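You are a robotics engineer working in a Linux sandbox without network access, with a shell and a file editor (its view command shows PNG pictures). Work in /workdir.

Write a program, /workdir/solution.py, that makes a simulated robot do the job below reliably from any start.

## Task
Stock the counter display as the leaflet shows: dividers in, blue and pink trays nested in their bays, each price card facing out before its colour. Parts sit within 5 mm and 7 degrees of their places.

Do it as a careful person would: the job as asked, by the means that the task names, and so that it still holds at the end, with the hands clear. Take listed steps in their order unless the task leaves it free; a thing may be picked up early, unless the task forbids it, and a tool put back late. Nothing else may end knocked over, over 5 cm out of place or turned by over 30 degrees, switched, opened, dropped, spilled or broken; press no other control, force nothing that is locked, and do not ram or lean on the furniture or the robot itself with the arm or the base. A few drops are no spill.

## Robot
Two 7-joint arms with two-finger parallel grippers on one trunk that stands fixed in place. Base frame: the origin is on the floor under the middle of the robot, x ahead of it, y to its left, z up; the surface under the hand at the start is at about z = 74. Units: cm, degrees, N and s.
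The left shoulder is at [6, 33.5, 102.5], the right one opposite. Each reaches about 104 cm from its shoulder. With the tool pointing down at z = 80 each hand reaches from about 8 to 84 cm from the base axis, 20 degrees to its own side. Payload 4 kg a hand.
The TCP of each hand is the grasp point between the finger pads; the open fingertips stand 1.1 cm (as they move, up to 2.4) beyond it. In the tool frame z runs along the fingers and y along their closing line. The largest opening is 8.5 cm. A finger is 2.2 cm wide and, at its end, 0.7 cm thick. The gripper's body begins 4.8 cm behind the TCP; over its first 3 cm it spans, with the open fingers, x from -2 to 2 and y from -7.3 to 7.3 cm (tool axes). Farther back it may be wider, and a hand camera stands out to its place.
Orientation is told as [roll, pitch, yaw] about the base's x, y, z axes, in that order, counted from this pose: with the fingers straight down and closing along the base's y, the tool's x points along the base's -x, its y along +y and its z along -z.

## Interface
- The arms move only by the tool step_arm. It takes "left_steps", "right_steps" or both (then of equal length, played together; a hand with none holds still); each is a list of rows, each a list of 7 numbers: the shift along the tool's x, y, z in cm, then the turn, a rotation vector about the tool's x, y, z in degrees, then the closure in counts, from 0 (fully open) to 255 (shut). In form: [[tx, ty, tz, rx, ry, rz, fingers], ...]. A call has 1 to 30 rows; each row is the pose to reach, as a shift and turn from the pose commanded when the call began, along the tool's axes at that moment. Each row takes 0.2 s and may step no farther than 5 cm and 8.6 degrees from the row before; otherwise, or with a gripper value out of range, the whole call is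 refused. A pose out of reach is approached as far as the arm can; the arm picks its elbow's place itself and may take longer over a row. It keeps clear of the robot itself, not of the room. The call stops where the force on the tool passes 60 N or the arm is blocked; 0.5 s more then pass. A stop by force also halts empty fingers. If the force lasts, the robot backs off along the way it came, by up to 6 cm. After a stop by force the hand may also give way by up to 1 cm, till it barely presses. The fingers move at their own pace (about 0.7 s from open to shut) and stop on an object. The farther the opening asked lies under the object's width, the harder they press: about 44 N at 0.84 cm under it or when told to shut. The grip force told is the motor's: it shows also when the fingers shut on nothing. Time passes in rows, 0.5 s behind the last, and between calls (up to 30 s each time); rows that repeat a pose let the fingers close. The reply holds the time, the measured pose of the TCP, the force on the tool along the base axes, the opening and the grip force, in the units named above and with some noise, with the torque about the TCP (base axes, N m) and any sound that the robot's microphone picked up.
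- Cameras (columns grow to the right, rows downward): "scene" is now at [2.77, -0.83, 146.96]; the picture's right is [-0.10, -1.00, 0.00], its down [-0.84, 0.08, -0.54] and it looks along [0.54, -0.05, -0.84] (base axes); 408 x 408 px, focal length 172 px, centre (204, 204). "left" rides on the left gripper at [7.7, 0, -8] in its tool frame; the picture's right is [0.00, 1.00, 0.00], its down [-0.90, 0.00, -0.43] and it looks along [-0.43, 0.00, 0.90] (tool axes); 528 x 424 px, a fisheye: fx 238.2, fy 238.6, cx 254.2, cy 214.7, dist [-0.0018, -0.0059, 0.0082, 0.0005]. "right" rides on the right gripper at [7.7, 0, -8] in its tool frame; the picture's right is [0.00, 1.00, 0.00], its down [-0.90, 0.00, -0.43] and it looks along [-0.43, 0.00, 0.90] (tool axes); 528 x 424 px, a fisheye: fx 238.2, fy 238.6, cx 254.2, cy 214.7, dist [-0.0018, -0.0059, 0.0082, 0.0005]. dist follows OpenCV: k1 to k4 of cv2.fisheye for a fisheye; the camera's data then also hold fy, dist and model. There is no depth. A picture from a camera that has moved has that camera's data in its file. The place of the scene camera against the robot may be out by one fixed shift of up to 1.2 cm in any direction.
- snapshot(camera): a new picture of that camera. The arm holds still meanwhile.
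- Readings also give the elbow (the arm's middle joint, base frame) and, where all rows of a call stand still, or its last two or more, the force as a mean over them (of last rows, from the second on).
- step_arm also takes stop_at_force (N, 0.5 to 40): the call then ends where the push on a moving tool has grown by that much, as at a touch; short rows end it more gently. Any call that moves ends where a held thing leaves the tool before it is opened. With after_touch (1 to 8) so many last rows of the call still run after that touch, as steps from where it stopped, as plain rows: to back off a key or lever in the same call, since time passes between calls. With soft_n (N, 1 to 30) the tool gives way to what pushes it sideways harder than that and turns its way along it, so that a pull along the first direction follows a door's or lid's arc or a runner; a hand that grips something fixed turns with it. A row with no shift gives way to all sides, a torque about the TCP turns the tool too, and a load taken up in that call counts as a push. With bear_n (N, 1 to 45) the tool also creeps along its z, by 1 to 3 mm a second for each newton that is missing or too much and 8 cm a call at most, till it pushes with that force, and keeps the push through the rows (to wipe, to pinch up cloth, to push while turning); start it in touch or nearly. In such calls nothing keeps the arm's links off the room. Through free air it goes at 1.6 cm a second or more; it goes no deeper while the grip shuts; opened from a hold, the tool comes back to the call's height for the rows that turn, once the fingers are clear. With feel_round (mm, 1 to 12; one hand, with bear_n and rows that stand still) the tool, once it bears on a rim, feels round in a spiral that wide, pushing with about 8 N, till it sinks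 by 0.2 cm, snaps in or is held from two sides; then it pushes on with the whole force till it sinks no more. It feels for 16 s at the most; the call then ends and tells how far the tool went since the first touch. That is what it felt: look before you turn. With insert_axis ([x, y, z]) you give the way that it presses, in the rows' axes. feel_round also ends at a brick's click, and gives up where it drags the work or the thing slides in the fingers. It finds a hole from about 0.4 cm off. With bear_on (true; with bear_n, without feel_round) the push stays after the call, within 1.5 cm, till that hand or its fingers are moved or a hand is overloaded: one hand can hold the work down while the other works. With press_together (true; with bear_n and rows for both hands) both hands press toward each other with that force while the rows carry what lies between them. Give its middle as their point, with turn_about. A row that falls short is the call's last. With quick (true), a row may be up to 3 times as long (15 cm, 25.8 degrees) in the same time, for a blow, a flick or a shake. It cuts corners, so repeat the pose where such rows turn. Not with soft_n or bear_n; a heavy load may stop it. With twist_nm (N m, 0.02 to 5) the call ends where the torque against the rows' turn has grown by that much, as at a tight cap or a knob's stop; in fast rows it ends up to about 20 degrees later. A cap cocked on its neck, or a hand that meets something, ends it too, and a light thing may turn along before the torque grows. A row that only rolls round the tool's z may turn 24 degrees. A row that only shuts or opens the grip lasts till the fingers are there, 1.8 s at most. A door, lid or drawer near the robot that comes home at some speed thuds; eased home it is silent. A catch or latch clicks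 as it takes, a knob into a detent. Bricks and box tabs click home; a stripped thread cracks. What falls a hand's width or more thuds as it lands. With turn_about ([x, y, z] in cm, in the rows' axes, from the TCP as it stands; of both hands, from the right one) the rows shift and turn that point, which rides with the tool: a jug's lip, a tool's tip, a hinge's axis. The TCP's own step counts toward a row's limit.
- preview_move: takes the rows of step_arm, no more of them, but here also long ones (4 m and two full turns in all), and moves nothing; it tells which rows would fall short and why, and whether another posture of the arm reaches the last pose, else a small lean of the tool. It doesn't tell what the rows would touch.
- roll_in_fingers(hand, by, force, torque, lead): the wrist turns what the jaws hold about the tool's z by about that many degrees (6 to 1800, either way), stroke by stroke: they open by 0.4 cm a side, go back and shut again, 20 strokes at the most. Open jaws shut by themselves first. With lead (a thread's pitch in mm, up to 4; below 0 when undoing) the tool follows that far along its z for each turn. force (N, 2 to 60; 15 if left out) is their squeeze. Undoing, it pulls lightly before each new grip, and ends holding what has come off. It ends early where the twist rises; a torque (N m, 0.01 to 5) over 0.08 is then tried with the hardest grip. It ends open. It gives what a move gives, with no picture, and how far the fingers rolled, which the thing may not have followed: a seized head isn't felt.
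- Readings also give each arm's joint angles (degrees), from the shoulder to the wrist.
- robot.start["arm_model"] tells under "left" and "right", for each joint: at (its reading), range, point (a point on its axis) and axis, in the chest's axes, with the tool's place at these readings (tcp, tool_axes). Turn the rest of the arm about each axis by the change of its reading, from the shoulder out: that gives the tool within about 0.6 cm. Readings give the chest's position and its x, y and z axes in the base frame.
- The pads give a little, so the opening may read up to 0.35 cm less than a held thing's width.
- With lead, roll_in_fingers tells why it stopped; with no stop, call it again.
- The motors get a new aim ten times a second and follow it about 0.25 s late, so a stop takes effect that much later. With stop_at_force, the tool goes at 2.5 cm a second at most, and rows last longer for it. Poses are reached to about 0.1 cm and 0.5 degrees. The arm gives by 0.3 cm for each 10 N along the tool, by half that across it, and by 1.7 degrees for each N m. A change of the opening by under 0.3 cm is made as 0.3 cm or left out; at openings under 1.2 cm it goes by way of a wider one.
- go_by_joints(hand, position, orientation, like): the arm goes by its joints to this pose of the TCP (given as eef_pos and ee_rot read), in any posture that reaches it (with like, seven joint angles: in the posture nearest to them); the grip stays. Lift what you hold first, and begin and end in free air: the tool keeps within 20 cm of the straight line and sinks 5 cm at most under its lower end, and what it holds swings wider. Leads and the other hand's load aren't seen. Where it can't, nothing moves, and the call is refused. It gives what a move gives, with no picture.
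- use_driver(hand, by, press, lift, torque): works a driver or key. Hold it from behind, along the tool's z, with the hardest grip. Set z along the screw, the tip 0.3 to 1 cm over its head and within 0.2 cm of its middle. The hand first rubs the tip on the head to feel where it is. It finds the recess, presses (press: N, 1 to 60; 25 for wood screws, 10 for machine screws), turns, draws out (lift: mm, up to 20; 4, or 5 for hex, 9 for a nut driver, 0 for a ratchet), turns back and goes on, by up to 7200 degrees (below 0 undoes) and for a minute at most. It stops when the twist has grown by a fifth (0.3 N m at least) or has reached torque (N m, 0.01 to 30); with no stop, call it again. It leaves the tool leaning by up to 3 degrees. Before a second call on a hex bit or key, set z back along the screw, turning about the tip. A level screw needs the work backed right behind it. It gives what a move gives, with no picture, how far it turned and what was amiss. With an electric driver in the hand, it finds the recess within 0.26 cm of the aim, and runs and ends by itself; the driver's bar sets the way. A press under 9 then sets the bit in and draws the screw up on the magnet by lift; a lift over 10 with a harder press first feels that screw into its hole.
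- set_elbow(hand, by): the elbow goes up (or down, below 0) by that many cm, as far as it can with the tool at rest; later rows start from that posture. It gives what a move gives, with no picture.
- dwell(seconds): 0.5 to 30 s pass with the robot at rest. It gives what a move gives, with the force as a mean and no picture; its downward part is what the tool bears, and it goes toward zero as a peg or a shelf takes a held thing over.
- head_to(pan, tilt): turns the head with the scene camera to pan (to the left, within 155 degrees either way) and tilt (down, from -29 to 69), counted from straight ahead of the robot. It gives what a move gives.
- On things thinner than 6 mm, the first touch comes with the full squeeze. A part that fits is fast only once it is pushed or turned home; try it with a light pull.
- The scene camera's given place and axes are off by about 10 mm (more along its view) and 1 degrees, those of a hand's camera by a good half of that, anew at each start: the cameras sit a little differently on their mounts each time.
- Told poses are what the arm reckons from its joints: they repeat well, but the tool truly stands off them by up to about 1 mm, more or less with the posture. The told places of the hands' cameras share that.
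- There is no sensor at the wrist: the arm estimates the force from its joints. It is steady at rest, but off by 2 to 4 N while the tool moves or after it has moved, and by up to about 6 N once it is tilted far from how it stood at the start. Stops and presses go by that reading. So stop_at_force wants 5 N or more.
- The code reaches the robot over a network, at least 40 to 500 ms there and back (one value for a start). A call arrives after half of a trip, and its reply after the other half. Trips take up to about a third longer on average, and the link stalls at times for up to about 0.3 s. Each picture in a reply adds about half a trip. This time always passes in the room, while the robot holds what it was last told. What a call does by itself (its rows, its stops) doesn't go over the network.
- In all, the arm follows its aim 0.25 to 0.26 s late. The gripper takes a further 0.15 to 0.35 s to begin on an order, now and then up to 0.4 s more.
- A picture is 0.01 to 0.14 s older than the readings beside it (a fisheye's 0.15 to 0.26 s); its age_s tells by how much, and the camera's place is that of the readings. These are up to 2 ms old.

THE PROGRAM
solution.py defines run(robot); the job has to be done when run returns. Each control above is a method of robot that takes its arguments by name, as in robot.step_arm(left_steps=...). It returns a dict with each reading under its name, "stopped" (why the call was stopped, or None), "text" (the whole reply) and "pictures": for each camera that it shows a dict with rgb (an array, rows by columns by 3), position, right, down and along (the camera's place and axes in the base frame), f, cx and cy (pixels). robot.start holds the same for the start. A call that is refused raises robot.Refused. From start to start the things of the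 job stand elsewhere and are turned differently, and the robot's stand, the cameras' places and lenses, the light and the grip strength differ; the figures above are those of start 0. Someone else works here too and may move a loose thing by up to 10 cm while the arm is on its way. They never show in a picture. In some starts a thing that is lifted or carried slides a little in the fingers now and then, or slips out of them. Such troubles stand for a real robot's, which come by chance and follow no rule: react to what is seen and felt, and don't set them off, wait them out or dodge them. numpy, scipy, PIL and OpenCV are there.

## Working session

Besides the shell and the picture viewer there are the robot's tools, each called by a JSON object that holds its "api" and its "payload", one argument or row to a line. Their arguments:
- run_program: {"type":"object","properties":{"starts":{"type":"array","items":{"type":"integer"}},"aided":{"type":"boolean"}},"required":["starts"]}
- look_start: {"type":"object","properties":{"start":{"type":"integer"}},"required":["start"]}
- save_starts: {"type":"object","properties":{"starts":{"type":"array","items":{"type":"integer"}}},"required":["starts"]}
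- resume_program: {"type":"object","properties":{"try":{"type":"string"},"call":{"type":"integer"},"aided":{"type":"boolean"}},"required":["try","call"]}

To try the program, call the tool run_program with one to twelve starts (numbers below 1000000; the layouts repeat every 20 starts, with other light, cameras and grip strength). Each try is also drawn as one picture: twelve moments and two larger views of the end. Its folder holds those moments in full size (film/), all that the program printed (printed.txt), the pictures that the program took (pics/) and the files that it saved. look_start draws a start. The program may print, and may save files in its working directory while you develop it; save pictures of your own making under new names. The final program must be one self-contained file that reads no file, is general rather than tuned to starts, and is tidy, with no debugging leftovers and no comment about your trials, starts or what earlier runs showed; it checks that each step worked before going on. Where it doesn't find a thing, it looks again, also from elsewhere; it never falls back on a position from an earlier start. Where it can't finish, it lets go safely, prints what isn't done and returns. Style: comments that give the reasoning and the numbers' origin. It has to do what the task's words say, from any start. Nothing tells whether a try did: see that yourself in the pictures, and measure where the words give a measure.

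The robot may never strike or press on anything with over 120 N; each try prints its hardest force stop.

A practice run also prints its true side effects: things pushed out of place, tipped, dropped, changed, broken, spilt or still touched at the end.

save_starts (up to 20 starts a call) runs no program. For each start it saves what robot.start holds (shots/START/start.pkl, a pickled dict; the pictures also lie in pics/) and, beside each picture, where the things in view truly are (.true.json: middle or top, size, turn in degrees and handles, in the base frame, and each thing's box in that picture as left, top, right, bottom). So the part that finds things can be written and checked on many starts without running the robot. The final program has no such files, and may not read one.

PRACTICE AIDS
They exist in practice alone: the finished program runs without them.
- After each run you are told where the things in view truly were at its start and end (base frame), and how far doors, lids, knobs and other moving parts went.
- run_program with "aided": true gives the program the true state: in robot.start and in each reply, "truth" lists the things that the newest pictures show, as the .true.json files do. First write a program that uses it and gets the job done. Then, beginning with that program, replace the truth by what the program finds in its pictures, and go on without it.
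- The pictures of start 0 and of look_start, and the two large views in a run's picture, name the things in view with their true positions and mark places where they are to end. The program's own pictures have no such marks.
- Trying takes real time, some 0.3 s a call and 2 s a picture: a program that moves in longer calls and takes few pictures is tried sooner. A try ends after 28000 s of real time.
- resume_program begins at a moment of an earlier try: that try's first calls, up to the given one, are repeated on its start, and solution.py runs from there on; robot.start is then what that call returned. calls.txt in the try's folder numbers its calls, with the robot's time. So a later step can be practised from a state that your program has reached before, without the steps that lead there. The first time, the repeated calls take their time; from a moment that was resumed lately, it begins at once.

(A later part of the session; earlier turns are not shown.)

```bash
cd /workdir && cat src/g_parts.py src/h_survey.py
```

```text
# ---------------------------------------------------------------- the three kinds of parts

class Grasp:
    """The tool's pose in a part's frame. `give` is how the part yields as the fingers shut; dear grasps come last."""

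    def __init__(self, tool, opening, cost, give=np.eye(4)):
        self.tool, self.opening, self.cost, self.give = tool, opening, cost, give

    def on(self, T):
        return T @ self.give @ self.tool


class Kind:
    """What a kind of part looks like and how it is handled.

    patches     what the search by colour looks for
    stands      height of its origin over the table as it waits
    play        how far it may stand from where it was last seen (3 x cm, 3 x degrees, in its own axes)
    slide       how far it may lie off its grasp, in the tool's axes: flat pads let a plate move only in its own plane
    opening     of the fingers, to let go
    mouth       how far over its seat it enters what guides it
    """
    slide = (0.8, 0.02, 0.8, 0.05, 6, 0.05)


class Divider(Kind):
    name, opening, mouth, stands = "divider", 1.8, RAIL - DECK, 0.0
    turns, yaws, play = (0, 180), range(0, 180, 3), (0.8, 0.4, 0.04, 0.2, 0.1, 2)

    def __init__(self):
        self.shape, self.patches = divider_shape(), [("grey", 4.7, 9, 0.3), ("grey", 0.2, 7.5, 0.9)]
        # By its faces, 3 cm deep.
        self.grasps = [Grasp(flat(0, 0, 0, side) @ tool_pose((shift, 0, 4.4), 0, lean), 1.8, abs(shift) / 3 + abs(lean) / 15)
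                       for side in (0, 180) for shift in (0, -3, 3, -6, 6) for lean in (0, -15, 15, -30, 30)]


class Tray(Kind):
    opening, mouth, stands = 2.0, 5.0, 0.0
    turns, yaws, play = (0, 180), range(0, 180, 4), (0.6, 0.6, 0.04, 0.2, 0.2, 3)
    slide = (0.8, 0.05, 0.8, 1.5, 6, 0.7)       # held by one wall, it sags by 2 degrees

    def __init__(self, tint):
        self.name, self.shape, self.patches = tint + " tray", tray_shape(tint), [(tint, 3.6, 7.7, 5.2)]
        # By the middle of a wall, along its slope, 1.6 cm deep. The bays seldom leave room beside the long walls.
        walls = [flat(0, 0, 0, turn) @ pose((-half, 0, 3.55), (0, -28, 0))
                 for turn, half in ((0, 7.65), (180, 7.65), (90, 5.15), (270, 5.15))]
        self.grasps = [Grasp(wall @ tool_pose((0, 0, 0.8), side, lean), 2.0, abs(lean) / 12 + 2 * (number > 1))
                       for number, wall in enumerate(walls) for side in (-90, 90) for lean in (0, -10, 10, -20, 20, -32, 32)]


class Card(Kind):
    opening, mouth, stands = 1.3, RAIL - CHANNEL_FLOOR, 0.8
    turns, yaws, play = (0,), range(0, 180, 6), (0.4, 0.5, 0.05, 0.3, 3, 3)

    def __init__(self, tint):
        self.name, self.shape, self.patches = tint + " card", card_shape(tint), [(tint, 5.0, 0.25, 2.8)]
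        self.tint = tint
        # By its faces, 1.4 cm deep. Its slot lets it tip by some 8 degrees, which helps at the end of the reach.
        self.grasps = [Grasp(tool_pose((0, 0, 5.6), side, lean), 1.5 + abs(tip) / 12, abs(lean) / 15 + abs(tip) / 2,
                             pose((0, 0, 0.6), (0, tip, 0)) @ pose((0, 0, -0.6)))
                       for side in (-90, 90) for lean in (0, -15, 15, -30, 30) for tip in (0, -4, 4, -7, 7, -10, 10, -13, 13)]


class Part(Body):
    def __init__(self, kind, T):
        super().__init__(kind.shape, T, kind.name)
        self.kind, self.place, self.failures = kind, None, []


class Place:
    """Where a part is to go, in the display's frame.

    `drop` is how far it may slide home by itself, where the fingers have no room to take it all the way.
    """

    def __init__(self, kind, seat, drop=0.3, lead=0.0):
        self.kind, self.seat, self.drop, self.lead = kind, seat, drop, lead


def leaflet_steps():
    """The places in the leaflet's order: three dividers, blue and pink trays by turns (four and three), two cards."""
    divider, trays = Divider(), {tint: Tray(tint) for tint in BAYS}
    return [*(Place(divider, flat(0, y, DECK)) for y in SLOTS),
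            *(Place(trays[tint], flat(0, BAYS[tint], DECK + k // 2 * NEST), *((2.6, 0.35) if k > 1 else ()))
              for k, tint in zip(range(7), itertools.cycle(BAYS))),
            *(Place(Card(tint), flat(CHANNEL_X, y, CHANNEL_FLOOR), 1.4) for tint, y in BAYS.items())]


# ---------------------------------------------------------------- looking at the table

STEADY = [0.04] * 3 + [0.05] * 3        # scatter of a hand camera's pose from one posture to the next
OVERVIEWS = [((30, 16, 90), (55, 42, 35), (62, 30, 160), (32, 45, 180)),        # x, y and yaw for the left hand
             ((45, 10, 200), (68, 18, 120), (45, 55, 90), (28, 32, 40))]
BLOCK_PLAY = (0.4, 0.8, 0.03, 0.05, 0.05, 3)
HIGH = 108.0                            # the hands pass over everything here; the leaflet's top is at 100.5


def steady(views):
    return [Free(STEADY, [view]) for view in views]


class Survey(Room):
    """Finds the things and keeps track of them."""

    def __init__(self, robot):
        super().__init__(robot)
        self.places = leaflet_steps()
        self.kinds = list(dict.fromkeys(place.kind for place in self.places))
        self.cards = [kind for kind in self.kinds if isinstance(kind, Card)]
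        self.display = None

    def parts(self, kind=None):
        return [body for body in self.bodies if isinstance(body, Part) and kind in (None, body.kind)]

    def missing(self, kind):
        return sum(place.kind is kind for place in self.places) - len(self.parts(kind))

    def look(self, arm):
        view = arm.look()
        view.hiding = [each.gripper() for each in self.arms]
        return view

    def look_from(self, arm, poses):
        """Pictures from those of the poses that the arm has a clear way to."""
        views = []
        for T in poses:
            try:
                self.travel(arm, arm.drawn_in(T, 2.7))
                views.append(self.look(arm))
            except NoWay:
                continue
        return views

    def aside(self, arm):
        """Where an idle hand leaves the display and most of the table to the other one."""
        middle = self.display.T[1, 3] if self.display else 0.0
        return tool_pose((30, arm.side * max(44, 45 + arm.side * middle), HIGH), 120 * arm.side)

    def rest(self, arm):
        if norm(six(inv(self.aside(arm)) @ arm.tool)) > 2:
            self.travel(arm, self.aside(arm))

    def overview(self, stops):
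        views = []
        for arm in self.arms:
            arm.asked = 8.5
            views += self.look_from(arm, [tool_pose((x, y * arm.side, HIGH), yaw * arm.side) for x, y, yaw in stops])
        return views

    def close_ups(self, point, distance=30, turns=(-75, 75, 180)):
        """Pictures of a spot from three sides, by the nearer hand."""
        arm = min(self.arms, key=lambda each: norm(point - each.shoulder))
        self.rest(self.other(arm))
        arm.asked = 8.5
        outward = np.degrees(np.arctan2(*(point - arm.shoulder)[1::-1]))
        return self.look_from(arm, [aimed(point, distance, outward + turn, 0) for turn in turns])

    def calibrate(self, views, reaches):
        """Finds the display's pose and the true mounts of both hand cameras (up to 1.5 cm off) in one fit."""
        mounts = [Free([0.6] * 3 + [0.7] * 3, [view for view in views if view.arm is arm]) for arm in self.arms]
        for arm, mount in zip(self.arms, mounts):
            mount.value = six(arm.mount)
        stand = Free((1.5, 1.5, 0.1, 0.01, 0.01, 4), [self.display])
        stand.value[2] = self.display.T[2, 3] - self.table
        fit(views, [self.display], [], [*mounts, stand, *steady(views)], reaches)
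        for arm, mount in zip(self.arms, mounts):
            arm.mount = pose(mount.value[:3], mount.value[3:])
        for view in views:
            view.T = view.told @ view.arm.mount
        return agreement(views, self.display, [])[0] > 0.55

    def find_display(self):
        """Finds the display from above, then pictures it from all sides for the calibration. Returns all views."""
        views = []
        for stops in OVERVIEWS:
            views += self.overview(stops)
            for _, T in candidates(views, [("grey", DECK, 9.8, 14.5)], self.table, range(-88, 89, 4))[:1]:
                self.display = Body(DISPLAY, T, "display")
                if self.calibrate(views, (12, 6, 3)):
                    self.bodies = [self.display, Body(WALLS, self.display.T, "walls")]
            if self.bodies:
                break
        else:
            raise Trouble("the display was not found")
        # Turning about the fingers shows the camera's offset across them, a leaning view the offset along them.
        x, y, z = self.display.T[:3, 3]
        for arm in self.arms:
            views += self.look_from(arm, [aimed((x - 3, y, z + 3), 34, 270 * arm.side, 33),
                                          *(tool_pose((x - 2, y, z + 18), yaw * arm.side) for yaw in (290, 200, 110, 20))])
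            self.rest(arm)
        if not self.calibrate(views, (8, 4, 3)):
            raise Trouble("the cameras could not be calibrated")
        self.table = self.display.T[2, 3]
        return views

    def find_fixtures(self, views):
        """The leaflet and the carton stand behind the display; they only have to be kept clear of."""
        behind, yaws = ((self.display.T[0, 3] + 12, TABLE_AREA[0][1]), TABLE_AREA[1]), range(-20, 21, 2)
        for _, T in candidates(views, [("any", 0.3, 4, 21)], self.table, yaws, behind, ((0, 1), (0, -1), (-1, 0)))[:1]:
            leaflet = Body(LEAFLET, T, "leaflet")
            fit(views, [leaflet], self.bodies, [Free((1, 1, 0.01, 0.01, 0.01, 3), [leaflet])], (8, 4))
            self.bodies.append(leaflet)
        top = [("any", 0.3, 7, 9.5), ("wood", 11, 7, 9.5)]
        for _, T in candidates(views, top, self.table, yaws[::2], behind, ((0, 1), (-1, 0)))[:1]:
            self.bodies.append(Body(CARTON, T, "carton"))

    def refit(self, body, views, play, reaches=(8, 4, 3)):
        """Fits one body to the views. Returns the share of its edges that they confirm."""
        fit(views, [body], self.bodies, [Free(play, [body]), *steady(views)], reaches)
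        for view in views:
            view.T = view.told @ view.arm.mount
        return agreement(views, body, self.bodies)[0]

    def vacant(self, point):
        return self.gaps(np.array([[point]]), 0)[0] > 0

    def faces_out(self, card, views):
        """Whether the card is the right way round: its back has its tint all over, its face only at the top."""
        tinted = []
        for side in (-1, 1):
            points = apply(card.T, [(0.1 * side, y, z) for y in (-2, -1, 0, 1, 2) for z in (2.0, 2.4, 2.8)])
            facing = [view for view in views if side * unit(view.T[:3, 3] - points[7]) @ card.T[:3, 0] > 0.1]
            tinted.append(tint_map(facing, card.kind.tint, points[None]).mean() if facing else 0.2)
        return tinted[0] < tinted[1]

    def find(self, kind, views, area=TABLE_AREA):
        """Adds the parts of this kind that the views show and that are not known yet."""
        for _, T in candidates(views, kind.patches, self.table, kind.yaws, area)[:8]:
            part = Part(kind, raised(T, kind.stands))
            if self.missing(kind) and self.vacant(apply(part.T, (0, 0, 3))):
                near = sorted(views, key=lambda view: norm(view.T[:3, 3] - T[:3, 3]))[:8]
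                share = self.refit(part, near, kind.play)
                if isinstance(kind, Card) and not self.faces_out(part, near):
                    part.T = part.T @ flat(0, 0, 0, 180)
                    share = self.refit(part, near, kind.play)
                if share > 0.45:
                    self.bodies.append(part)

    def find_cards(self, views):
        """The cards are too small to be found from high up, so their wooden block is sought and pictured closely."""
        self.bodies = [body for body in self.bodies if body.shape is not BLOCK]
        spots = [T for _, T in candidates(views, [("wood", 2, 3.8, 3.8)], self.table, range(-45, 45, 6))]
        for T in [T for T in spots if self.vacant(apply(T, (0, 0, 1)))][:3]:
            close = self.close_ups(apply(T, (0, 0, 3)), 25)
            for kind in self.cards:
                self.find(kind, close, [(c - 8, c + 8) for c in T[:2, 3]])
            cards = [card for kind in self.cards for card in self.parts(kind) if not card.place]
            if cards:
                blocks = [Body(BLOCK, flat(*cards[0].T[:2, 3], self.table, heading(cards[0].T)) @ flat(slot, 0, 0), "block")
                          for slot in (-2.5, 2.5)]
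                self.bodies.append(max(blocks, key=lambda block: self.refit(block, close, BLOCK_PLAY, (6, 3))))
                for card in cards:
                    self.refit(card, close, card.kind.play, (4, 3))
                return

    def find_all(self, views):
        """Looks for every part that is not known, and again from other places if some are still missing."""
        for stops in (None, *OVERVIEWS[::-1]):
            if stops and any(self.missing(kind) for kind in self.kinds):
                views = self.overview(stops)
            for kind in self.kinds:
                if kind not in self.cards and self.missing(kind):
                    self.find(kind, views)
            if any(self.missing(kind) for kind in self.cards):
                self.find_cards(views)

    def review(self, point):
        """Looks a spot over after a surprise: forgets what is no longer there and finds it again."""
        views = self.close_ups(np.array([*point[:2], self.table + 3]), 34)
        for part in self.parts():
            if not part.place and norm(part.T[:2, 3] - point[:2]) < 18 and self.refit(part, views, part.kind.play) < 0.45:
                self.bodies.remove(part)
        self.find_all(views)
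```

```bash
cd /workdir && cat src/i_plan.py src/j_job.py src/z_run.py
```

```text
# ---------------------------------------------------------------- choosing what to take, and how

CARRY = 7.0                 # a carried part passes this far over the table: 2 cm over any loose thing
BACK = pose((0, 0, -7))     # from a grasp to where the fingers are clear and the camera sees the part


class Move:
    """A part to be brought to a place by an arm. `goal` is the tool's pose there."""

    def __init__(self, part, place, arm, grasp, goal, cost):
        self.part, self.place, self.arm, self.grasp, self.goal, self.cost = part, place, arm, grasp, goal, cost


class Planner(Survey):

    def loose(self, kind=None):
        return [part for part in self.parts(kind) if not part.place]

    def lifted(self, T):
        return T @ pose((0, 0, max(CARRY - (T[2, 3] - self.table), 3.0)))

    def staged(self, place, goal):
        """Where the hand stops to have its part measured: a divider's place is only 1.5 mm from the header."""
        return shifted(goal, self.display.T[:3, :3] @ (-2.5, 0, max(place.kind.mouth + 2, CARRY - place.seat[2, 3])))

    def release_height(self, move, tool):
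        """How far over `tool` the fingers have to stay to keep 1 mm from the things round the seat as they open."""
        heights = np.arange(0, move.place.drop + 0.05, 0.1)
        poses = [raised(tool, height) for height in heights]
        gaps = [self.hand_gaps(move.arm, poses, opening, [move.part]) for opening in (0.3, 0.9, move.part.kind.opening)]
        clear = np.min(gaps, 0) > 0.1
        return heights[clear.argmax()] if clear.any() else None

    def effort(self, arm, poses):
        if self.arm_gaps(arm, poses, self.aside(self.other(arm))).min() < 1:
            return np.inf
        return arm.strain(poses) + norm(poses[0][:3, 3] - arm.shoulder) / 40

    def takings(self, part, T):
        """(arm, grasp, cost) for each way to take the part at pose T; room and reach to spare make it cheap."""
        for arm, grasp in itertools.product(self.arms, part.kind.grasps):
            at = grasp.on(T)
            cost = grasp.cost + self.effort(arm, [at, at @ BACK, self.lifted(T @ grasp.give) @ grasp.tool])
            if cost < np.inf:
                gap = self.hand_gaps(arm, [at, *line(at, at @ BACK, 2)], grasp.opening, [part]).min()
                if gap > 0.15:
                    yield arm, grasp, cost + 2 / (gap + 0.3)

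    def moves(self, part, place, takings):
        """The takings that also do at the place, cheapest first."""
        moves = []
        for (arm, grasp, cost), turn in itertools.product(takings, part.kind.turns):
            goal = self.display.T @ place.seat @ flat(0, 0, 0, turn) @ grasp.tool
            if place in self.places and goal[:3, 2] @ self.display.T[:3, 0] < -0.1:     # it would lean over the header
                continue
            move = Move(part, place, arm, grasp, goal, cost + self.effort(arm, [goal, goal @ BACK, self.staged(place, goal)]))
            drop = self.release_height(move, goal) if move.cost < np.inf else None
            if drop is not None:
                move.cost += drop + 2 * part.failures.count((arm, grasp))
                moves.append(move)
        return sorted(moves, key=lambda move: move.cost)

    def taking(self, move):
        """The tool's poses before the part, on it, and with the part lifted."""
        at = move.grasp.on(move.part.T)
        return at @ BACK, at, self.lifted(move.part.T @ move.grasp.give) @ move.grasp.tool

    def workable(self, move):
        """Whether the arm can follow a clear way to the part and on to the place."""
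        arm, (before, at, lifted) = move.arm, self.taking(move)
        self.rest(self.other(arm))
        arm.raise_elbow()
        arm.asked = move.grasp.opening
        try:
            approach = self.way_to(arm, before, then=(at, lifted))
        except NoWay:
            return False
        placing = move.goal, move.goal @ BACK
        carries = self.ways(arm, approach.joints, lifted, self.staged(move.place, move.goal), move.part, move.grasp.tool, placing)
        return any(arm.reaches([*approach.sketch(), at, lifted, *way.sketch(), *placing]) for way in itertools.islice(carries, 3))

    def free_spots(self, part):
        """Places on the table, 3 cm from everything else, where the part could be set down."""
        spots = [flat(x, y, 0, yaw) for x in (-20, -12, -3, 6, 14) for y in range(-48, 49, 6) for yaw in (0, 45, 90, 135)]
        outlines = carried(self.display.T @ np.array(spots), part.shape.outline)
        inside = apply(inv(self.display.T), outlines)[..., 0].min(1) > TABLE_FRONT
        clear = self.gaps(outlines, 0, [part], table=False) > 3
        return [Place(part.kind, spot) for spot, good in zip(spots, inside & clear) if good]

    def shunts(self, part, place):
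        """Moves of a part to spots from where it can be brought to the place, or, without a place, just out of the way."""
        takings, moves = list(self.takings(part, part.T)), []
        spots = self.free_spots(part) if takings else []
        for spot in spots[::1 + len(spots) // 25]:
            onward = self.moves(part, place, self.takings(part, self.display.T @ spot.seat)) if place else []
            for move in self.moves(part, spot, takings)[:2] if onward or not place else []:
                move.cost += onward[0].cost if place else 0
                moves.append(move)
        return sorted(moves, key=lambda move: move.cost)

    def options(self, place):
        """Moves toward filling the place: straight there, else by way of the table, else clearing a neighbour away."""
        parts = self.loose(place.kind)
        direct = [move for part in parts for move in self.moves(part, place, self.takings(part, part.T))]
        yield from sorted(direct, key=lambda move: move.cost)[:30]
        if place.kind not in self.cards:
            for part in parts:
                yield from self.shunts(part, place)[:10]
        for other in self.loose():
            if other.kind not in self.cards and any(0 < norm(other.T[:3, 3] - part.T[:3, 3]) < 18 for part in parts):
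                yield from self.shunts(other, None)[:10]

    def choose(self, place):
        for move in self.options(place):
            if self.workable(move):
                return move
        raise Trouble("no %s can be taken" % place.kind.name)


# ---------------------------------------------------------------- the job

SEATED = (0.4, 0.4, 0.3, 3, 3, 3)       # how far a part that was just let go may lie off its seat
FEEL = (0, 0.12, -0.12, 0.25, -0.25)    # sideways steps to find a slot; the slots leave 0.8 to 2.4 mm to either side
ATTEMPTS = 8


class Job(Planner):

    def __init__(self, robot):
        super().__init__(robot)
        self.arm = self.part = self.home = None     # the hand at work, its part, and where that was taken from

    def seat(self, place, part):
        """The part's pose in its place, the way round that is nearest to how it stands."""
        seats = [self.display.T @ place.seat @ flat(0, 0, 0, turn) for turn in place.kind.turns]
        return max(seats, key=lambda T: T[:3, 0] @ part.T[:3, 0])

    def miss(self, part, goal):
        """How far the part is from a pose: cm at its middle, and degrees."""
        off, middle = inv(goal) @ part.T, part.shape.outline.mean(0)
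        return norm(apply(off, middle) - middle), norm(six(off)[3:])

    def watch(self, helper, move):
        """Posts the free hand beside the place: the holding hand's camera sees a divider or card only edge-on."""
        target = apply(self.display.T @ move.place.seat, (0, 0, 4))
        helper.asked = 8.5
        turns = (50, 70, 35) if move.part.kind in self.cards else (85, 65, 105)
        for distance, turn, lean in itertools.product((30, 36, 44), turns, (33, 20)):
            T = helper.drawn_in(aimed(target, distance, heading(self.display.T) - turn * helper.side, lean), 2.7)
            if helper.strain([T]) < np.inf and self.arm_gaps(move.arm, [move.arm.tool, move.goal, move.goal @ BACK], T).min() > 2.5:
                try:
                    return self.travel(helper, T)
                except NoWay:
                    continue
        raise NoWay("no post for the %s hand to watch from" % helper.name)

    def pick(self, move):
        """Looks at the part from just above, takes it and lifts it."""
        arm, part, grasp = move.arm, move.part, move.grasp
        self.travel(arm, grasp.on(part.T) @ BACK)
        if self.refit(part, [self.look(arm)], part.kind.play) < 0.45:
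            raise Trouble("the %s is not where it was" % part.name)
        if not self.goes_on(move):
            raise NoWay("the %s hand could not carry the %s from here" % (arm.name, part.name))
        at = grasp.on(part.T)
        arm.move(at @ pose((0, 0, -4)))
        if not arm.move(at, 0.6, hold=1, stop_at_force=7):
            raise Trouble("the fingers met something over the " + part.name)
        arm.grip(0)
        if not arm.holds():
            raise Trouble("the fingers missed the " + part.name)
        self.home = part.T = arm.tool @ inv(grasp.tool)
        self.shift_part(self.lifted(part.T), 2.0)

    def shift_part(self, goal, step=1.0, **options):
        """Moves the held part straight to a pose. False if the arm was stopped."""
        arm, part = self.arm, self.part
        grasp = inv(part.T) @ arm.tool
        done = arm.move(goal @ grasp, step, hold=2, **options)
        part.T = arm.tool @ inv(grasp)
        if not arm.holds():
            raise Trouble("the %s slipped out of the fingers" % part.name)
        return done

    def measure(self, arms, play, frame, stack=()):
        """Fits the part and the display to the same pictures, so that the arms' own errors drop out.

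        Trays in `stack` slide with the part. If the fit fails, it starts anew from guesses twice as wide as `play`.
        """
        part, views = self.part, [self.look(arm) for arm in arms]
        fixed = [self.display, *(each for each in self.parts() if each.place and each is not part)]
        before = [(thing, thing.T) for thing in (part, *fixed, *views)]
        for guess in [np.zeros(6), *(2 * np.array(play) * SPREAD)]:
            unknowns = [Free(play, [part], frame), Free((0.1, 0.1, 0.05, 0.02, 0.02, 0.15), fixed, self.display.T),
                        Free((0.6, 0.6, 0.001, 0.001, 0.001, 3), [part, *stack] * bool(stack), part.T),
                        *(Free([0.1] * 6, [view]) for view in views[1:])]
            part.T = frame @ pose(guess[:3], guess[3:]) @ inv(frame) @ part.T
            fit(views, [part, self.display], self.bodies, unknowns, (14, 7, 4, 3))
            if agreement(views[-1:], part, self.bodies)[0] > 0.45:
                return
            for thing, T in before:
                thing.T = T
        raise Trouble("the %s is not seen where it should be" % part.name)

    def line_up(self, move, arms, height):
        """Holds the part at this height over its seat, correcting until the pictures show it there."""
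        for _ in range(4):
            self.shift_part(raised(self.seat(move.place, self.part), height))
            self.measure(arms, self.part.kind.slide, self.arm.tool)
            shift, turn = self.miss(self.part, raised(self.seat(move.place, self.part), height))
            if shift < 0.4 and turn < 3:
                return
        raise Trouble("the %s does not stay still in the fingers" % self.part.name)

    def lower(self, seat, short, aside):
        """Lowers the held part, with a guard on the force, till it is `short` over its seat. True if it got there."""
        aim = shifted(seat, aside * unit(self.arm.tool[:3, 1] * [1, 1, 0]))
        self.shift_part(raised(aim, self.part.kind.mouth + 0.4))
        self.shift_part(raised(aim, short or -0.15), 0.25, stop_at_force=6)
        return self.part.T[2, 3] - seat[2, 3] < short + 0.4

    def insert(self, move, arms):
        """Brings the held part over its place, lines it up by sight and lowers it."""
        arm, part, place = move.arm, move.part, move.place
        self.travel(arm, self.staged(place, move.goal), part)
        for helper in arms[1:]:
            self.watch(helper, move)
        self.measure(arms, part.kind.slide, arm.tool)
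        for aside in FEEL:
            self.line_up(move, arms, part.kind.mouth + 0.8)
            seat = self.seat(place, part)
            seat = shifted(seat, self.lead(place) * unit((arm.tool - part.T)[:3, 3] * [1, 1, 0]))
            short = self.release_height(move, seat @ inv(part.T) @ arm.tool)
            if short is None:
                break
            if self.lower(seat, short, aside):
                return
        raise Trouble("the %s does not go into its place" % part.name)

    def lead(self, place):
        return place.lead

    def let_go(self):
        self.arm.grip(self.part.kind.opening)
        self.arm.move(self.arm.sent @ BACK, 2.0, hold=2)

    def slide_tray(self, seat):
        """Presses on the tray's floor with 8 N and slides it to the seat; the trays it is nested in go along."""
        arm, part = self.arm, self.part
        arm.asked = 4.0
        touch = max((part.T @ tool_pose((0, 0, 2.7), yaw) for yaw in (-90, 90)), key=lambda T: T[:3, 0] @ arm.tool[:3, 0])
        self.travel(arm, raised(touch, 8))
        arm.move(touch, 0.6, stop_at_force=7)
        arm.play([arm.sent], hold=7, bear_n=8)
        goal = seat @ inv(part.T) @ arm.tool
        arm.move(raised(goal, arm.sent[2, 3] - goal[2, 3]), 0.1, hold=2, bear_n=8)
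        arm.move(raised(arm.sent, 11), 2.0, hold=2)

    def settle(self, place, arms):
        """Checks by sight how the part sits; a tray that is over 2.5 mm or 2.5 degrees off is slid right."""
        part = self.part
        stack = [each for each in self.parts(part.kind) if each.place and each is not part and isinstance(part.kind, Tray)]
        for last in (False, False, False, True):
            part.T = self.seat(place, part)
            for each in stack:
                each.T = self.seat(each.place, each)
            self.measure(arms, SEATED, part.T, stack)
            shift, turn = self.miss(part, self.seat(place, part))
            if last or not isinstance(part.kind, Tray) or (shift < 0.25 and turn < 2.5):
                break
            self.slide_tray(self.seat(place, part))
        if shift > 0.45 or turn > 6:
            raise Trouble("the %s does not sit right" % part.name)
        part.place = place

    def carry_out(self, move):
        arm, part, place = move.arm, move.part, move.place
        self.arm, self.part = arm, part
        arms = [arm, self.other(arm)] if place in self.places and not isinstance(place.kind, Tray) else [arm]
        self.pick(move)
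        self.insert(move, arms)
        self.let_go()
        if place in self.places:
            self.settle(place, arms)

    def free_hand(self):
        """Sets a held part down where it was taken from, and draws the fingers clear."""
        arm, part = self.arm, self.part
        if arm and arm.holds():
            self.shift_part(raised(part.T, max(0.0, self.table + CARRY - part.T[2, 3])))
            self.rest(self.other(arm))
            self.travel(arm, self.lifted(self.home) @ inv(part.T) @ arm.tool, part)
            any(self.lower(self.home, 0, aside) for aside in FEEL)
            self.let_go()
        elif arm and arm.tool[2, 3] < self.table + 10:
            self.let_go()

    def recover(self, move):
        """Empties the hand and looks the table over after any trouble."""
        self.free_hand()
        if move:
            self.bodies.remove(move.part)
            self.review(move.part.T[:3, 3])
            for part in self.loose(move.part.kind):
                part.failures.append((move.arm, move.grasp))
        else:
            self.find_all([])

    def stock(self, place):
        """Fills one place."""
        for _ in range(ATTEMPTS):
            move = self.arm = self.part = None
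            try:
                for arm in self.arms:
                    if arm.wound():
                        self.rest(arm)
                        arm.unwind()
                move = self.choose(place)
                self.carry_out(move)
                if move.place is place:
                    return
            except Trouble as trouble:
                print("%s; looking again" % trouble)
                self.recover(move)
        raise Trouble("no %s could be put in" % place.kind.name)


def run(robot):
    job = Job(robot)
    try:
        views = job.find_display()
        job.find_fixtures(views)
        job.find_all(views)
        for place in job.places:
            job.stock(place)
    except Trouble as trouble:
        print("Stopping: %s" % trouble)
    for arm in job.arms:
        try:
            job.rest(arm)
        except Trouble as trouble:
            print(trouble)
    filled = [part.place for part in job.parts()]
    left = [place.kind.name for place in job.places if place not in filled]
    print("Not done: " + ", ".join(left) if left else "The display is stocked.")
```

```bash
cd /workdir && cat tail_dev.py mock.py m.sh lg.sh dev.py; ls runs
```

```text
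# ---- development logging
import functools, time as _time, pickle as _pickle
np.set_printoptions(precision=2, suppress=True, linewidth=200)
_log = open("log.txt", "w"); _state = dict(calls=0, t=0, depth=0, truth=[], trace=[])
def log(*a): print("%3d %5.0f " % (_state["calls"], _state["t"]) + "  " * _state["depth"], *a, file=_log, flush=True)
def _fmt(x):
    if isinstance(x, Body): return "%s%s" % (x.name, six(x.T))
    if isinstance(x, Arm): return x.name
    if isinstance(x, Place): return "place%s" % x.seat[:3, 3]
    if isinstance(x, Kind): return x.name
    if isinstance(x, np.ndarray): return str(six(x)[:3]) if x.shape == (4, 4) else str(x)
    if isinstance(x, (list, tuple)): return "[%d]" % len(x) if len(x) > 5 or any(isinstance(v, View) for v in x) else "(" + ", ".join(map(_fmt, x)) + ")"
    if isinstance(x, float): return "%.2f" % x
    return str(x)
def _wrap(cls, name, after=None, before=False):
    f = getattr(cls, name)
    @functools.wraps(f)
    def g(self, *a, **k):
        if before: log(name, *map(_fmt, a))
        _state["depth"] += 1
        try: r = f(self, *a, **k)
        except Exception as e:
            _state["depth"] -= 1; log(name, "RAISED", repr(e)); raise
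        _state["depth"] -= 1
        if after: after(self, r, *a, **k)
        return r
    setattr(cls, name, g)
class _Robot:
    def __init__(s, r): s._r = r; s.start = r.start; s.Refused = r.Refused
    def __getattr__(s, n):
        f = getattr(s._r, n)
        def g(**k):
            r = f(**k); _state["calls"] += 1; _state["t"] = r.get("time", _state["t"])
            if "left_joint angles" in r: _state["trace"].append((_state["calls"], n, {k: v for k, v in r.items() if k.startswith(("left_", "right_"))}))
            if r.get("truth"): _state["truth"] = r["truth"]
            odd = [l for l in r["text"].split("\n") if any(w in l for w in ("sound", "heard", "thud", "reach", "short"))]
            if n == "preview_move": "every row" in r["text"] or log("  preview", r["text"][:130])
            elif r["stopped"] or odd: log("!!", (r["stopped"] or "")[:90], odd, "" if "as much as was asked" in (r["stopped"] or "") else r["text"].replace("\n", " | "))
            return r
        return g
def _true(body):
    c = apply(body.T, (body.shape.outline.min(0) + body.shape.outline.max(0)) / 2)
    T = [t for t in _state["truth"] if body.name.split()[-1] in t["name"]]
    if not T: return ""
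    t = min(T, key=lambda t: norm(c - t["centre"])); return "true-est %s yaw %s tilt %s" % (np.array(t["centre"]) - c, t["yaw"], t["tilt"])
_wrap(Survey, "refit", lambda s, r, b, v, *a: log("refit", _fmt(b), len(v), "share %.2f" % r, _true(b)))
_wrap(Survey, "calibrate", lambda s, r, *a: (log("calibrate", r, _fmt(s.display), [six(x.mount) for x in s.arms]), _pickle.dump((s.display.T, {x.name: x.mount for x in s.arms}), open("cal.pkl", "wb"))))
_wrap(Job, "choose", lambda s, r, *a: log("choose", _fmt((r.part, r.arm, r.part.kind.grasps.index(r.grasp), r.place, r.cost))))
_wrap(Job, "carry_out", lambda s, r, m: log("filled", np.array(s.miss(s.part, s.seat(m.place, s.part)))))
_wrap(Job, "workable", lambda s, r, m: r or log("not workable", m.arm.name, m.part.T[:2, 3], m.part.kind.grasps.index(m.grasp)))
_wrap(Job, "shift_part", lambda s, r, goal, *a, **k: log("shift", r, "off", six(inv(goal) @ s.part.T), "z %.2f" % (s.part.T[2, 3] - s.table), "F", s.arm.force, "open", s.arm.opening, "j", s.arm.joints.round()))
_wrap(Job, "free_hand", before=True); _wrap(Survey, "review", before=True); _wrap(Survey, "overview", before=True)
_wrap(Survey, "faces_out", lambda s, r, *a: log("faces_out", r))
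_mh = Job.measure
def _measure(s, arms, play, frame, *a):
    arm, part = s.arm, s.part
    T0, D0 = part.T, s.display.T; _state["fits"] = 0
    try: return _mh(s, arms, play, frame, *a)
    finally: log("held:" if arm.holds() else "seated:", six(inv(frame) @ part.T @ inv(T0) @ frame), "display", six(inv(D0) @ s.display.T)[[0, 1, 2, 5]], "share %.2f" % _state["share"][0], _state["share"][1], "fits", _state["fits"], _true(part), "" if arm.holds() else "est %s" % apply(inv(s.display.T) @ part.T, (0, 0, 0)))
Job.measure = _measure
_wrap(Job, "slide_tray", before=True); _wrap(Arm, "unwind", lambda s, r: log("unwound", s.name, s.joints), before=True)
import random as _random
_random.seed(_time.time())
def _lead(s, place):
    v = _random.choice((0, 0.25, 0.5, 0.7)) if place.lead else 0
    if place.lead: log("lead", v)
    return v
Job.lead = _lead
_wrap(Job, "release_height", lambda s, r, *a: s.arm and s.arm.holds() and log("short", r))
_ag = agreement
def agreement(*a):
    _state["fits"] = _state.get("fits", 0) + 1
    _state["share"] = _ag(*a); return _state["share"]
_run = run
def run(robot):
    t = _time.process_time()
    try: _run(_Robot(robot))
    finally: log("cpu", _time.process_time() - t); _pickle.dump(_state["trace"], open("trace.pkl", "wb"))
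"planner test without pictures: perfect arm, true poses"
from dev import *
import sys,re
class Robot:
    class Refused(Exception): pass
    def __init__(s,n):
        s.start=pickle.load(open(f'shots/{n}/start.pkl','rb'));s.state={k:v for k,v in s.start.items() if k!='pictures'};s.rows=0;s.calls=0
    def preview_move(s,**k):
        assert all(len(v)<=30 for v in k.values()),'too many rows'
        return {'text':'every row is in reach'}
    def step_arm(s,**k):
        for arm in s.job.arms:
            rows=k.get(arm.name+'_steps')
            if not rows: continue
            P=np.array([arm.sent@pose(r[:3],r[3:6]) for r in rows]);Q=np.array([arm.sent,*P])
            for a,b in zip(Q,Q[1:]):
                d=six(inv(a)@b)
                assert norm(d[:3])<=5 and norm(d[3:])<=8.6,d
            j7=np.unwrap([arm.joints[6],*arm.posture(P)[3]],period=360)[-1];T=P[-1];n=arm.name
            s.state[n+'_eef_pos']=T[:3,3];s.state[n+'_ee_rot']=Rotation.from_matrix((T@DOWN)[:3,:3]).as_euler('xyz',degrees=True)
            s.state[n+'_joint angles']=[0]*6+[float(wrap(j7))];s.state[n+'_opening']=arm.asked or 0.3
            s.rows+=len(rows);s.calls+=1
        return {**s.state,'stopped':None,'text':''}
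def world(job,n,rng=None):
    T=truth(n);get=lambda k:[t for t in T if k in t['name']]
    D=get('display')[0]['centre'];job.display=Body(DISPLAY,flat(D[0]+.3,D[1],74),'display');job.bodies=[job.display,Body(WALLS,job.display.T,'walls')]
    L=get('leaflet');L=L[0] if L else dict(centre=(D[0]+30,D[1]+3,0),yaw=-90)
    job.bodies+=[Body(LEAFLET,flat(L['centre'][0],L['centre'][1],74,L['yaw']+90)@flat(-2.9,0,0),'leaflet'),Body(CARTON,job.display.T@flat(32,-47,0),'carton')]
    K={k.name:k for k in job.kinds};p=off.load(f'shots/{n}/pics/000_scene.png')
    for t in get('divider'): job.bodies.append(Part(K['divider'],flat(*t['centre'][:2],74,t['yaw'])))
    j=[t for t in json.load(open(f'shots/{n}/pics/000_scene.true.json'))['things'] if 'tray' in t['name']]
    assert len(j)==7
    for i,t in enumerate(j): job.bodies.append(Part(K['blue tray' if i<4 else 'pink tray'],flat(*t['centre'][:2],74,t['yaw']+90)))
    j=[t for t in json.load(open(f'shots/{n}/pics/000_scene.true.json'))['things'] if 'card' in t['name']] 
    if len(j)<2: j=get('card')
    if len(j)<2: j=[dict(centre=(D[0]+12,D[1]-38),yaw=-90),dict(centre=(D[0]+7,D[1]-38),yaw=-90)];print('   (cards guessed)')
    for nm,t in zip(('blue card','pink card'),j): job.bodies.append(Part(K[nm],flat(*t['centre'][:2],74.8,t['yaw']+90)))
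    job.bodies.append(Body(BLOCK,flat(*np.mean([t['centre'][:2] for t in j],0),74,j[0]['yaw']+90),'block'))
def make(n):
    r=Robot(n);job=Job(r);r.job=job;world(job,n)
    job.look=lambda arm:None;job.refit=lambda *a:1.0;job.measure=lambda *a:None
    return r,job
def go(n,verbose=False,change=None):
    r,job=make(n);out=[];t=time.time()
    if change: change(job)
    for arm in job.arms: job.rest(arm)
    for place in job.places:
        try:
            for _ in range(4):
                m=job.choose(place);job.carry_out(m);out.append(m.arm.name[0]+str(m.part.kind.grasps.index(m.grasp))+('' if m.place is place else '(shunt %s %s)'%(m.part.name,m.place.seat[:2,3])))
                if m.place is place: break
            else: raise Trouble('loop')
        except Trouble as e:
            import traceback;tb=[f.name for f in traceback.extract_tb(e.__traceback__)][1:]
            out.append('FAIL %s %s %s'%(place.kind.name,tb,e));break
    else:
        for arm in job.arms: job.rest(arm)
    print(n,' '.join(out),'| rows',r.rows,'calls',r.calls,'cpu %.0f'%(time.time()-t),flush=True)
    return job
if __name__=='__main__':
    for n in map(int,sys.argv[1:]) if sys.argv[1:] else range(20): go(n)
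cd /workdir; (python3 mock.py 0 1 2 3 4 5 6 7 8 9 >a.txt 2>&1 & python3 mock.py 10 11 12 13 14 15 16 17 18 19 > b.txt 2>&1; wait); cat a.txt b.txt | cut -c1-200
#!/bin/bash
# usage: lg.sh RUN [extra filter] -> condensed logs
for d in runs/$1_*; do echo "== $d"; grep -v -E "preview|not workable|as much as|shift True|refit|faces_out|calibrate|overview${2:+|$2}" $d/log.txt | cut -c1-${W:-200}; done
import glob,json,pickle,time
for f in sorted(glob.glob('src/[a-y]_*.py')): exec(compile(open(f).read(),f,'exec'))
import off
from mont import mont
np.set_printoptions(precision=3,suppress=True,linewidth=170)
class FakeArm:
    def __init__(s,name): s.name=name;s.mount=np.eye(4)
def draw(view,bodies,scene=(),k=2,crop=None,allpts=False):
    im=cv2.resize(view.rgb[...,::-1].astype('u1'),None,fx=k,fy=k,interpolation=cv2.INTER_CUBIC)
    for b in bodies:
        m=Matches(view,b,[*bodies,*scene],3);ok=m.agreeing()
        for p,o in zip(view.project(m.points),ok):
            q=((p+0.5)*k-0.5);cv2.circle(im,(int(q[0]*16),int(q[1]*16)),18,(0,255,0) if o else (0,0,255),-1,cv2.LINE_AA,4)
    if crop is not None:
        c=(view.project(np.array(crop[0],float))*k).astype(int);h=crop[1]
        im=cv2.copyMakeBorder(im,h,h,h,h,0);c=np.clip(c,0,np.array(im.shape[1::-1])-2*h);im=im[c[1]:c[1]+2*h,c[0]:c[0]+2*h]
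    return im
from truth import truth
def rviews(run,pat='*_[lr]*.png',skip0=True,arms=None):
    arms=arms or {n:FakeArm(n) for n in('left','right')};V=[]
    for f in sorted(glob.glob(f'runs/{run}/pics/{pat}')):
        if skip0 and '/000_' in f: continue
        v=View(off.load(f),arms['left' if 'left' in f else 'right']);v.file=f
        v.hiding=[Body(gripper_shape(8.5),v.told@inv(CAMERA))];V.append(v)
    return V
def show(C): print('   ',' | '.join('%.2f (%.1f %.1f %.0f)'%(s,T[0,3],T[1,3],heading(T)) for s,T in C))
def cviews(run):
    DT,M=pickle.load(open(f'runs/{run}/cal.pkl','rb'));arms={n:FakeArm(n) for n in M}
    for n in M: arms[n].mount=M[n]
    return rviews(run,arms=arms),Body(DISPLAY,DT,'display')
def pic_of_call(run):
    "maps the call number of each snapshot to its file"
    calls=[int(l.split()[0]) for l in open(f'runs/{run}/calls.txt') if 'snapshot' in l]
    files=sorted([f for f in glob.glob(f'runs/{run}/pics/*.png') if '/000_' not in f],key=lambda f:int(f.split('/')[-1].split('_')[0]))
    assert len(calls)==len(files),(len(calls),len(files))
    return dict(zip(calls,files))
def view_at(run,call,opening=8.5):
    DT,M=pickle.load(open(f'runs/{run}/cal.pkl','rb'));f=pic_of_call(run)[call];a=FakeArm('left' if 'left' in f else 'right');a.mount=M[a.name]
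    v=View(off.load(f),a);v.file=f;v.tool=v.told@inv(CAMERA);v.hiding=[Body(gripper_shape(opening),v.tool)];return v
def disp(run): return Body(DISPLAY,pickle.load(open(f'runs/{run}/cal.pkl','rb'))[0],'display')
002_start1
003_start1
004_start1
005_start1
006_start1
007_start0
007_start13
007_start17
007_start19
008_start0
008_start13
008_start19
008_start7
008_start9
009_start1
010_start1
010_start2
010_start3
010_start4
011_start1
012_start1
012_start2
012_start3
012_start4
013_start1
014_start2
014_start4
014_start5
014_start6
```

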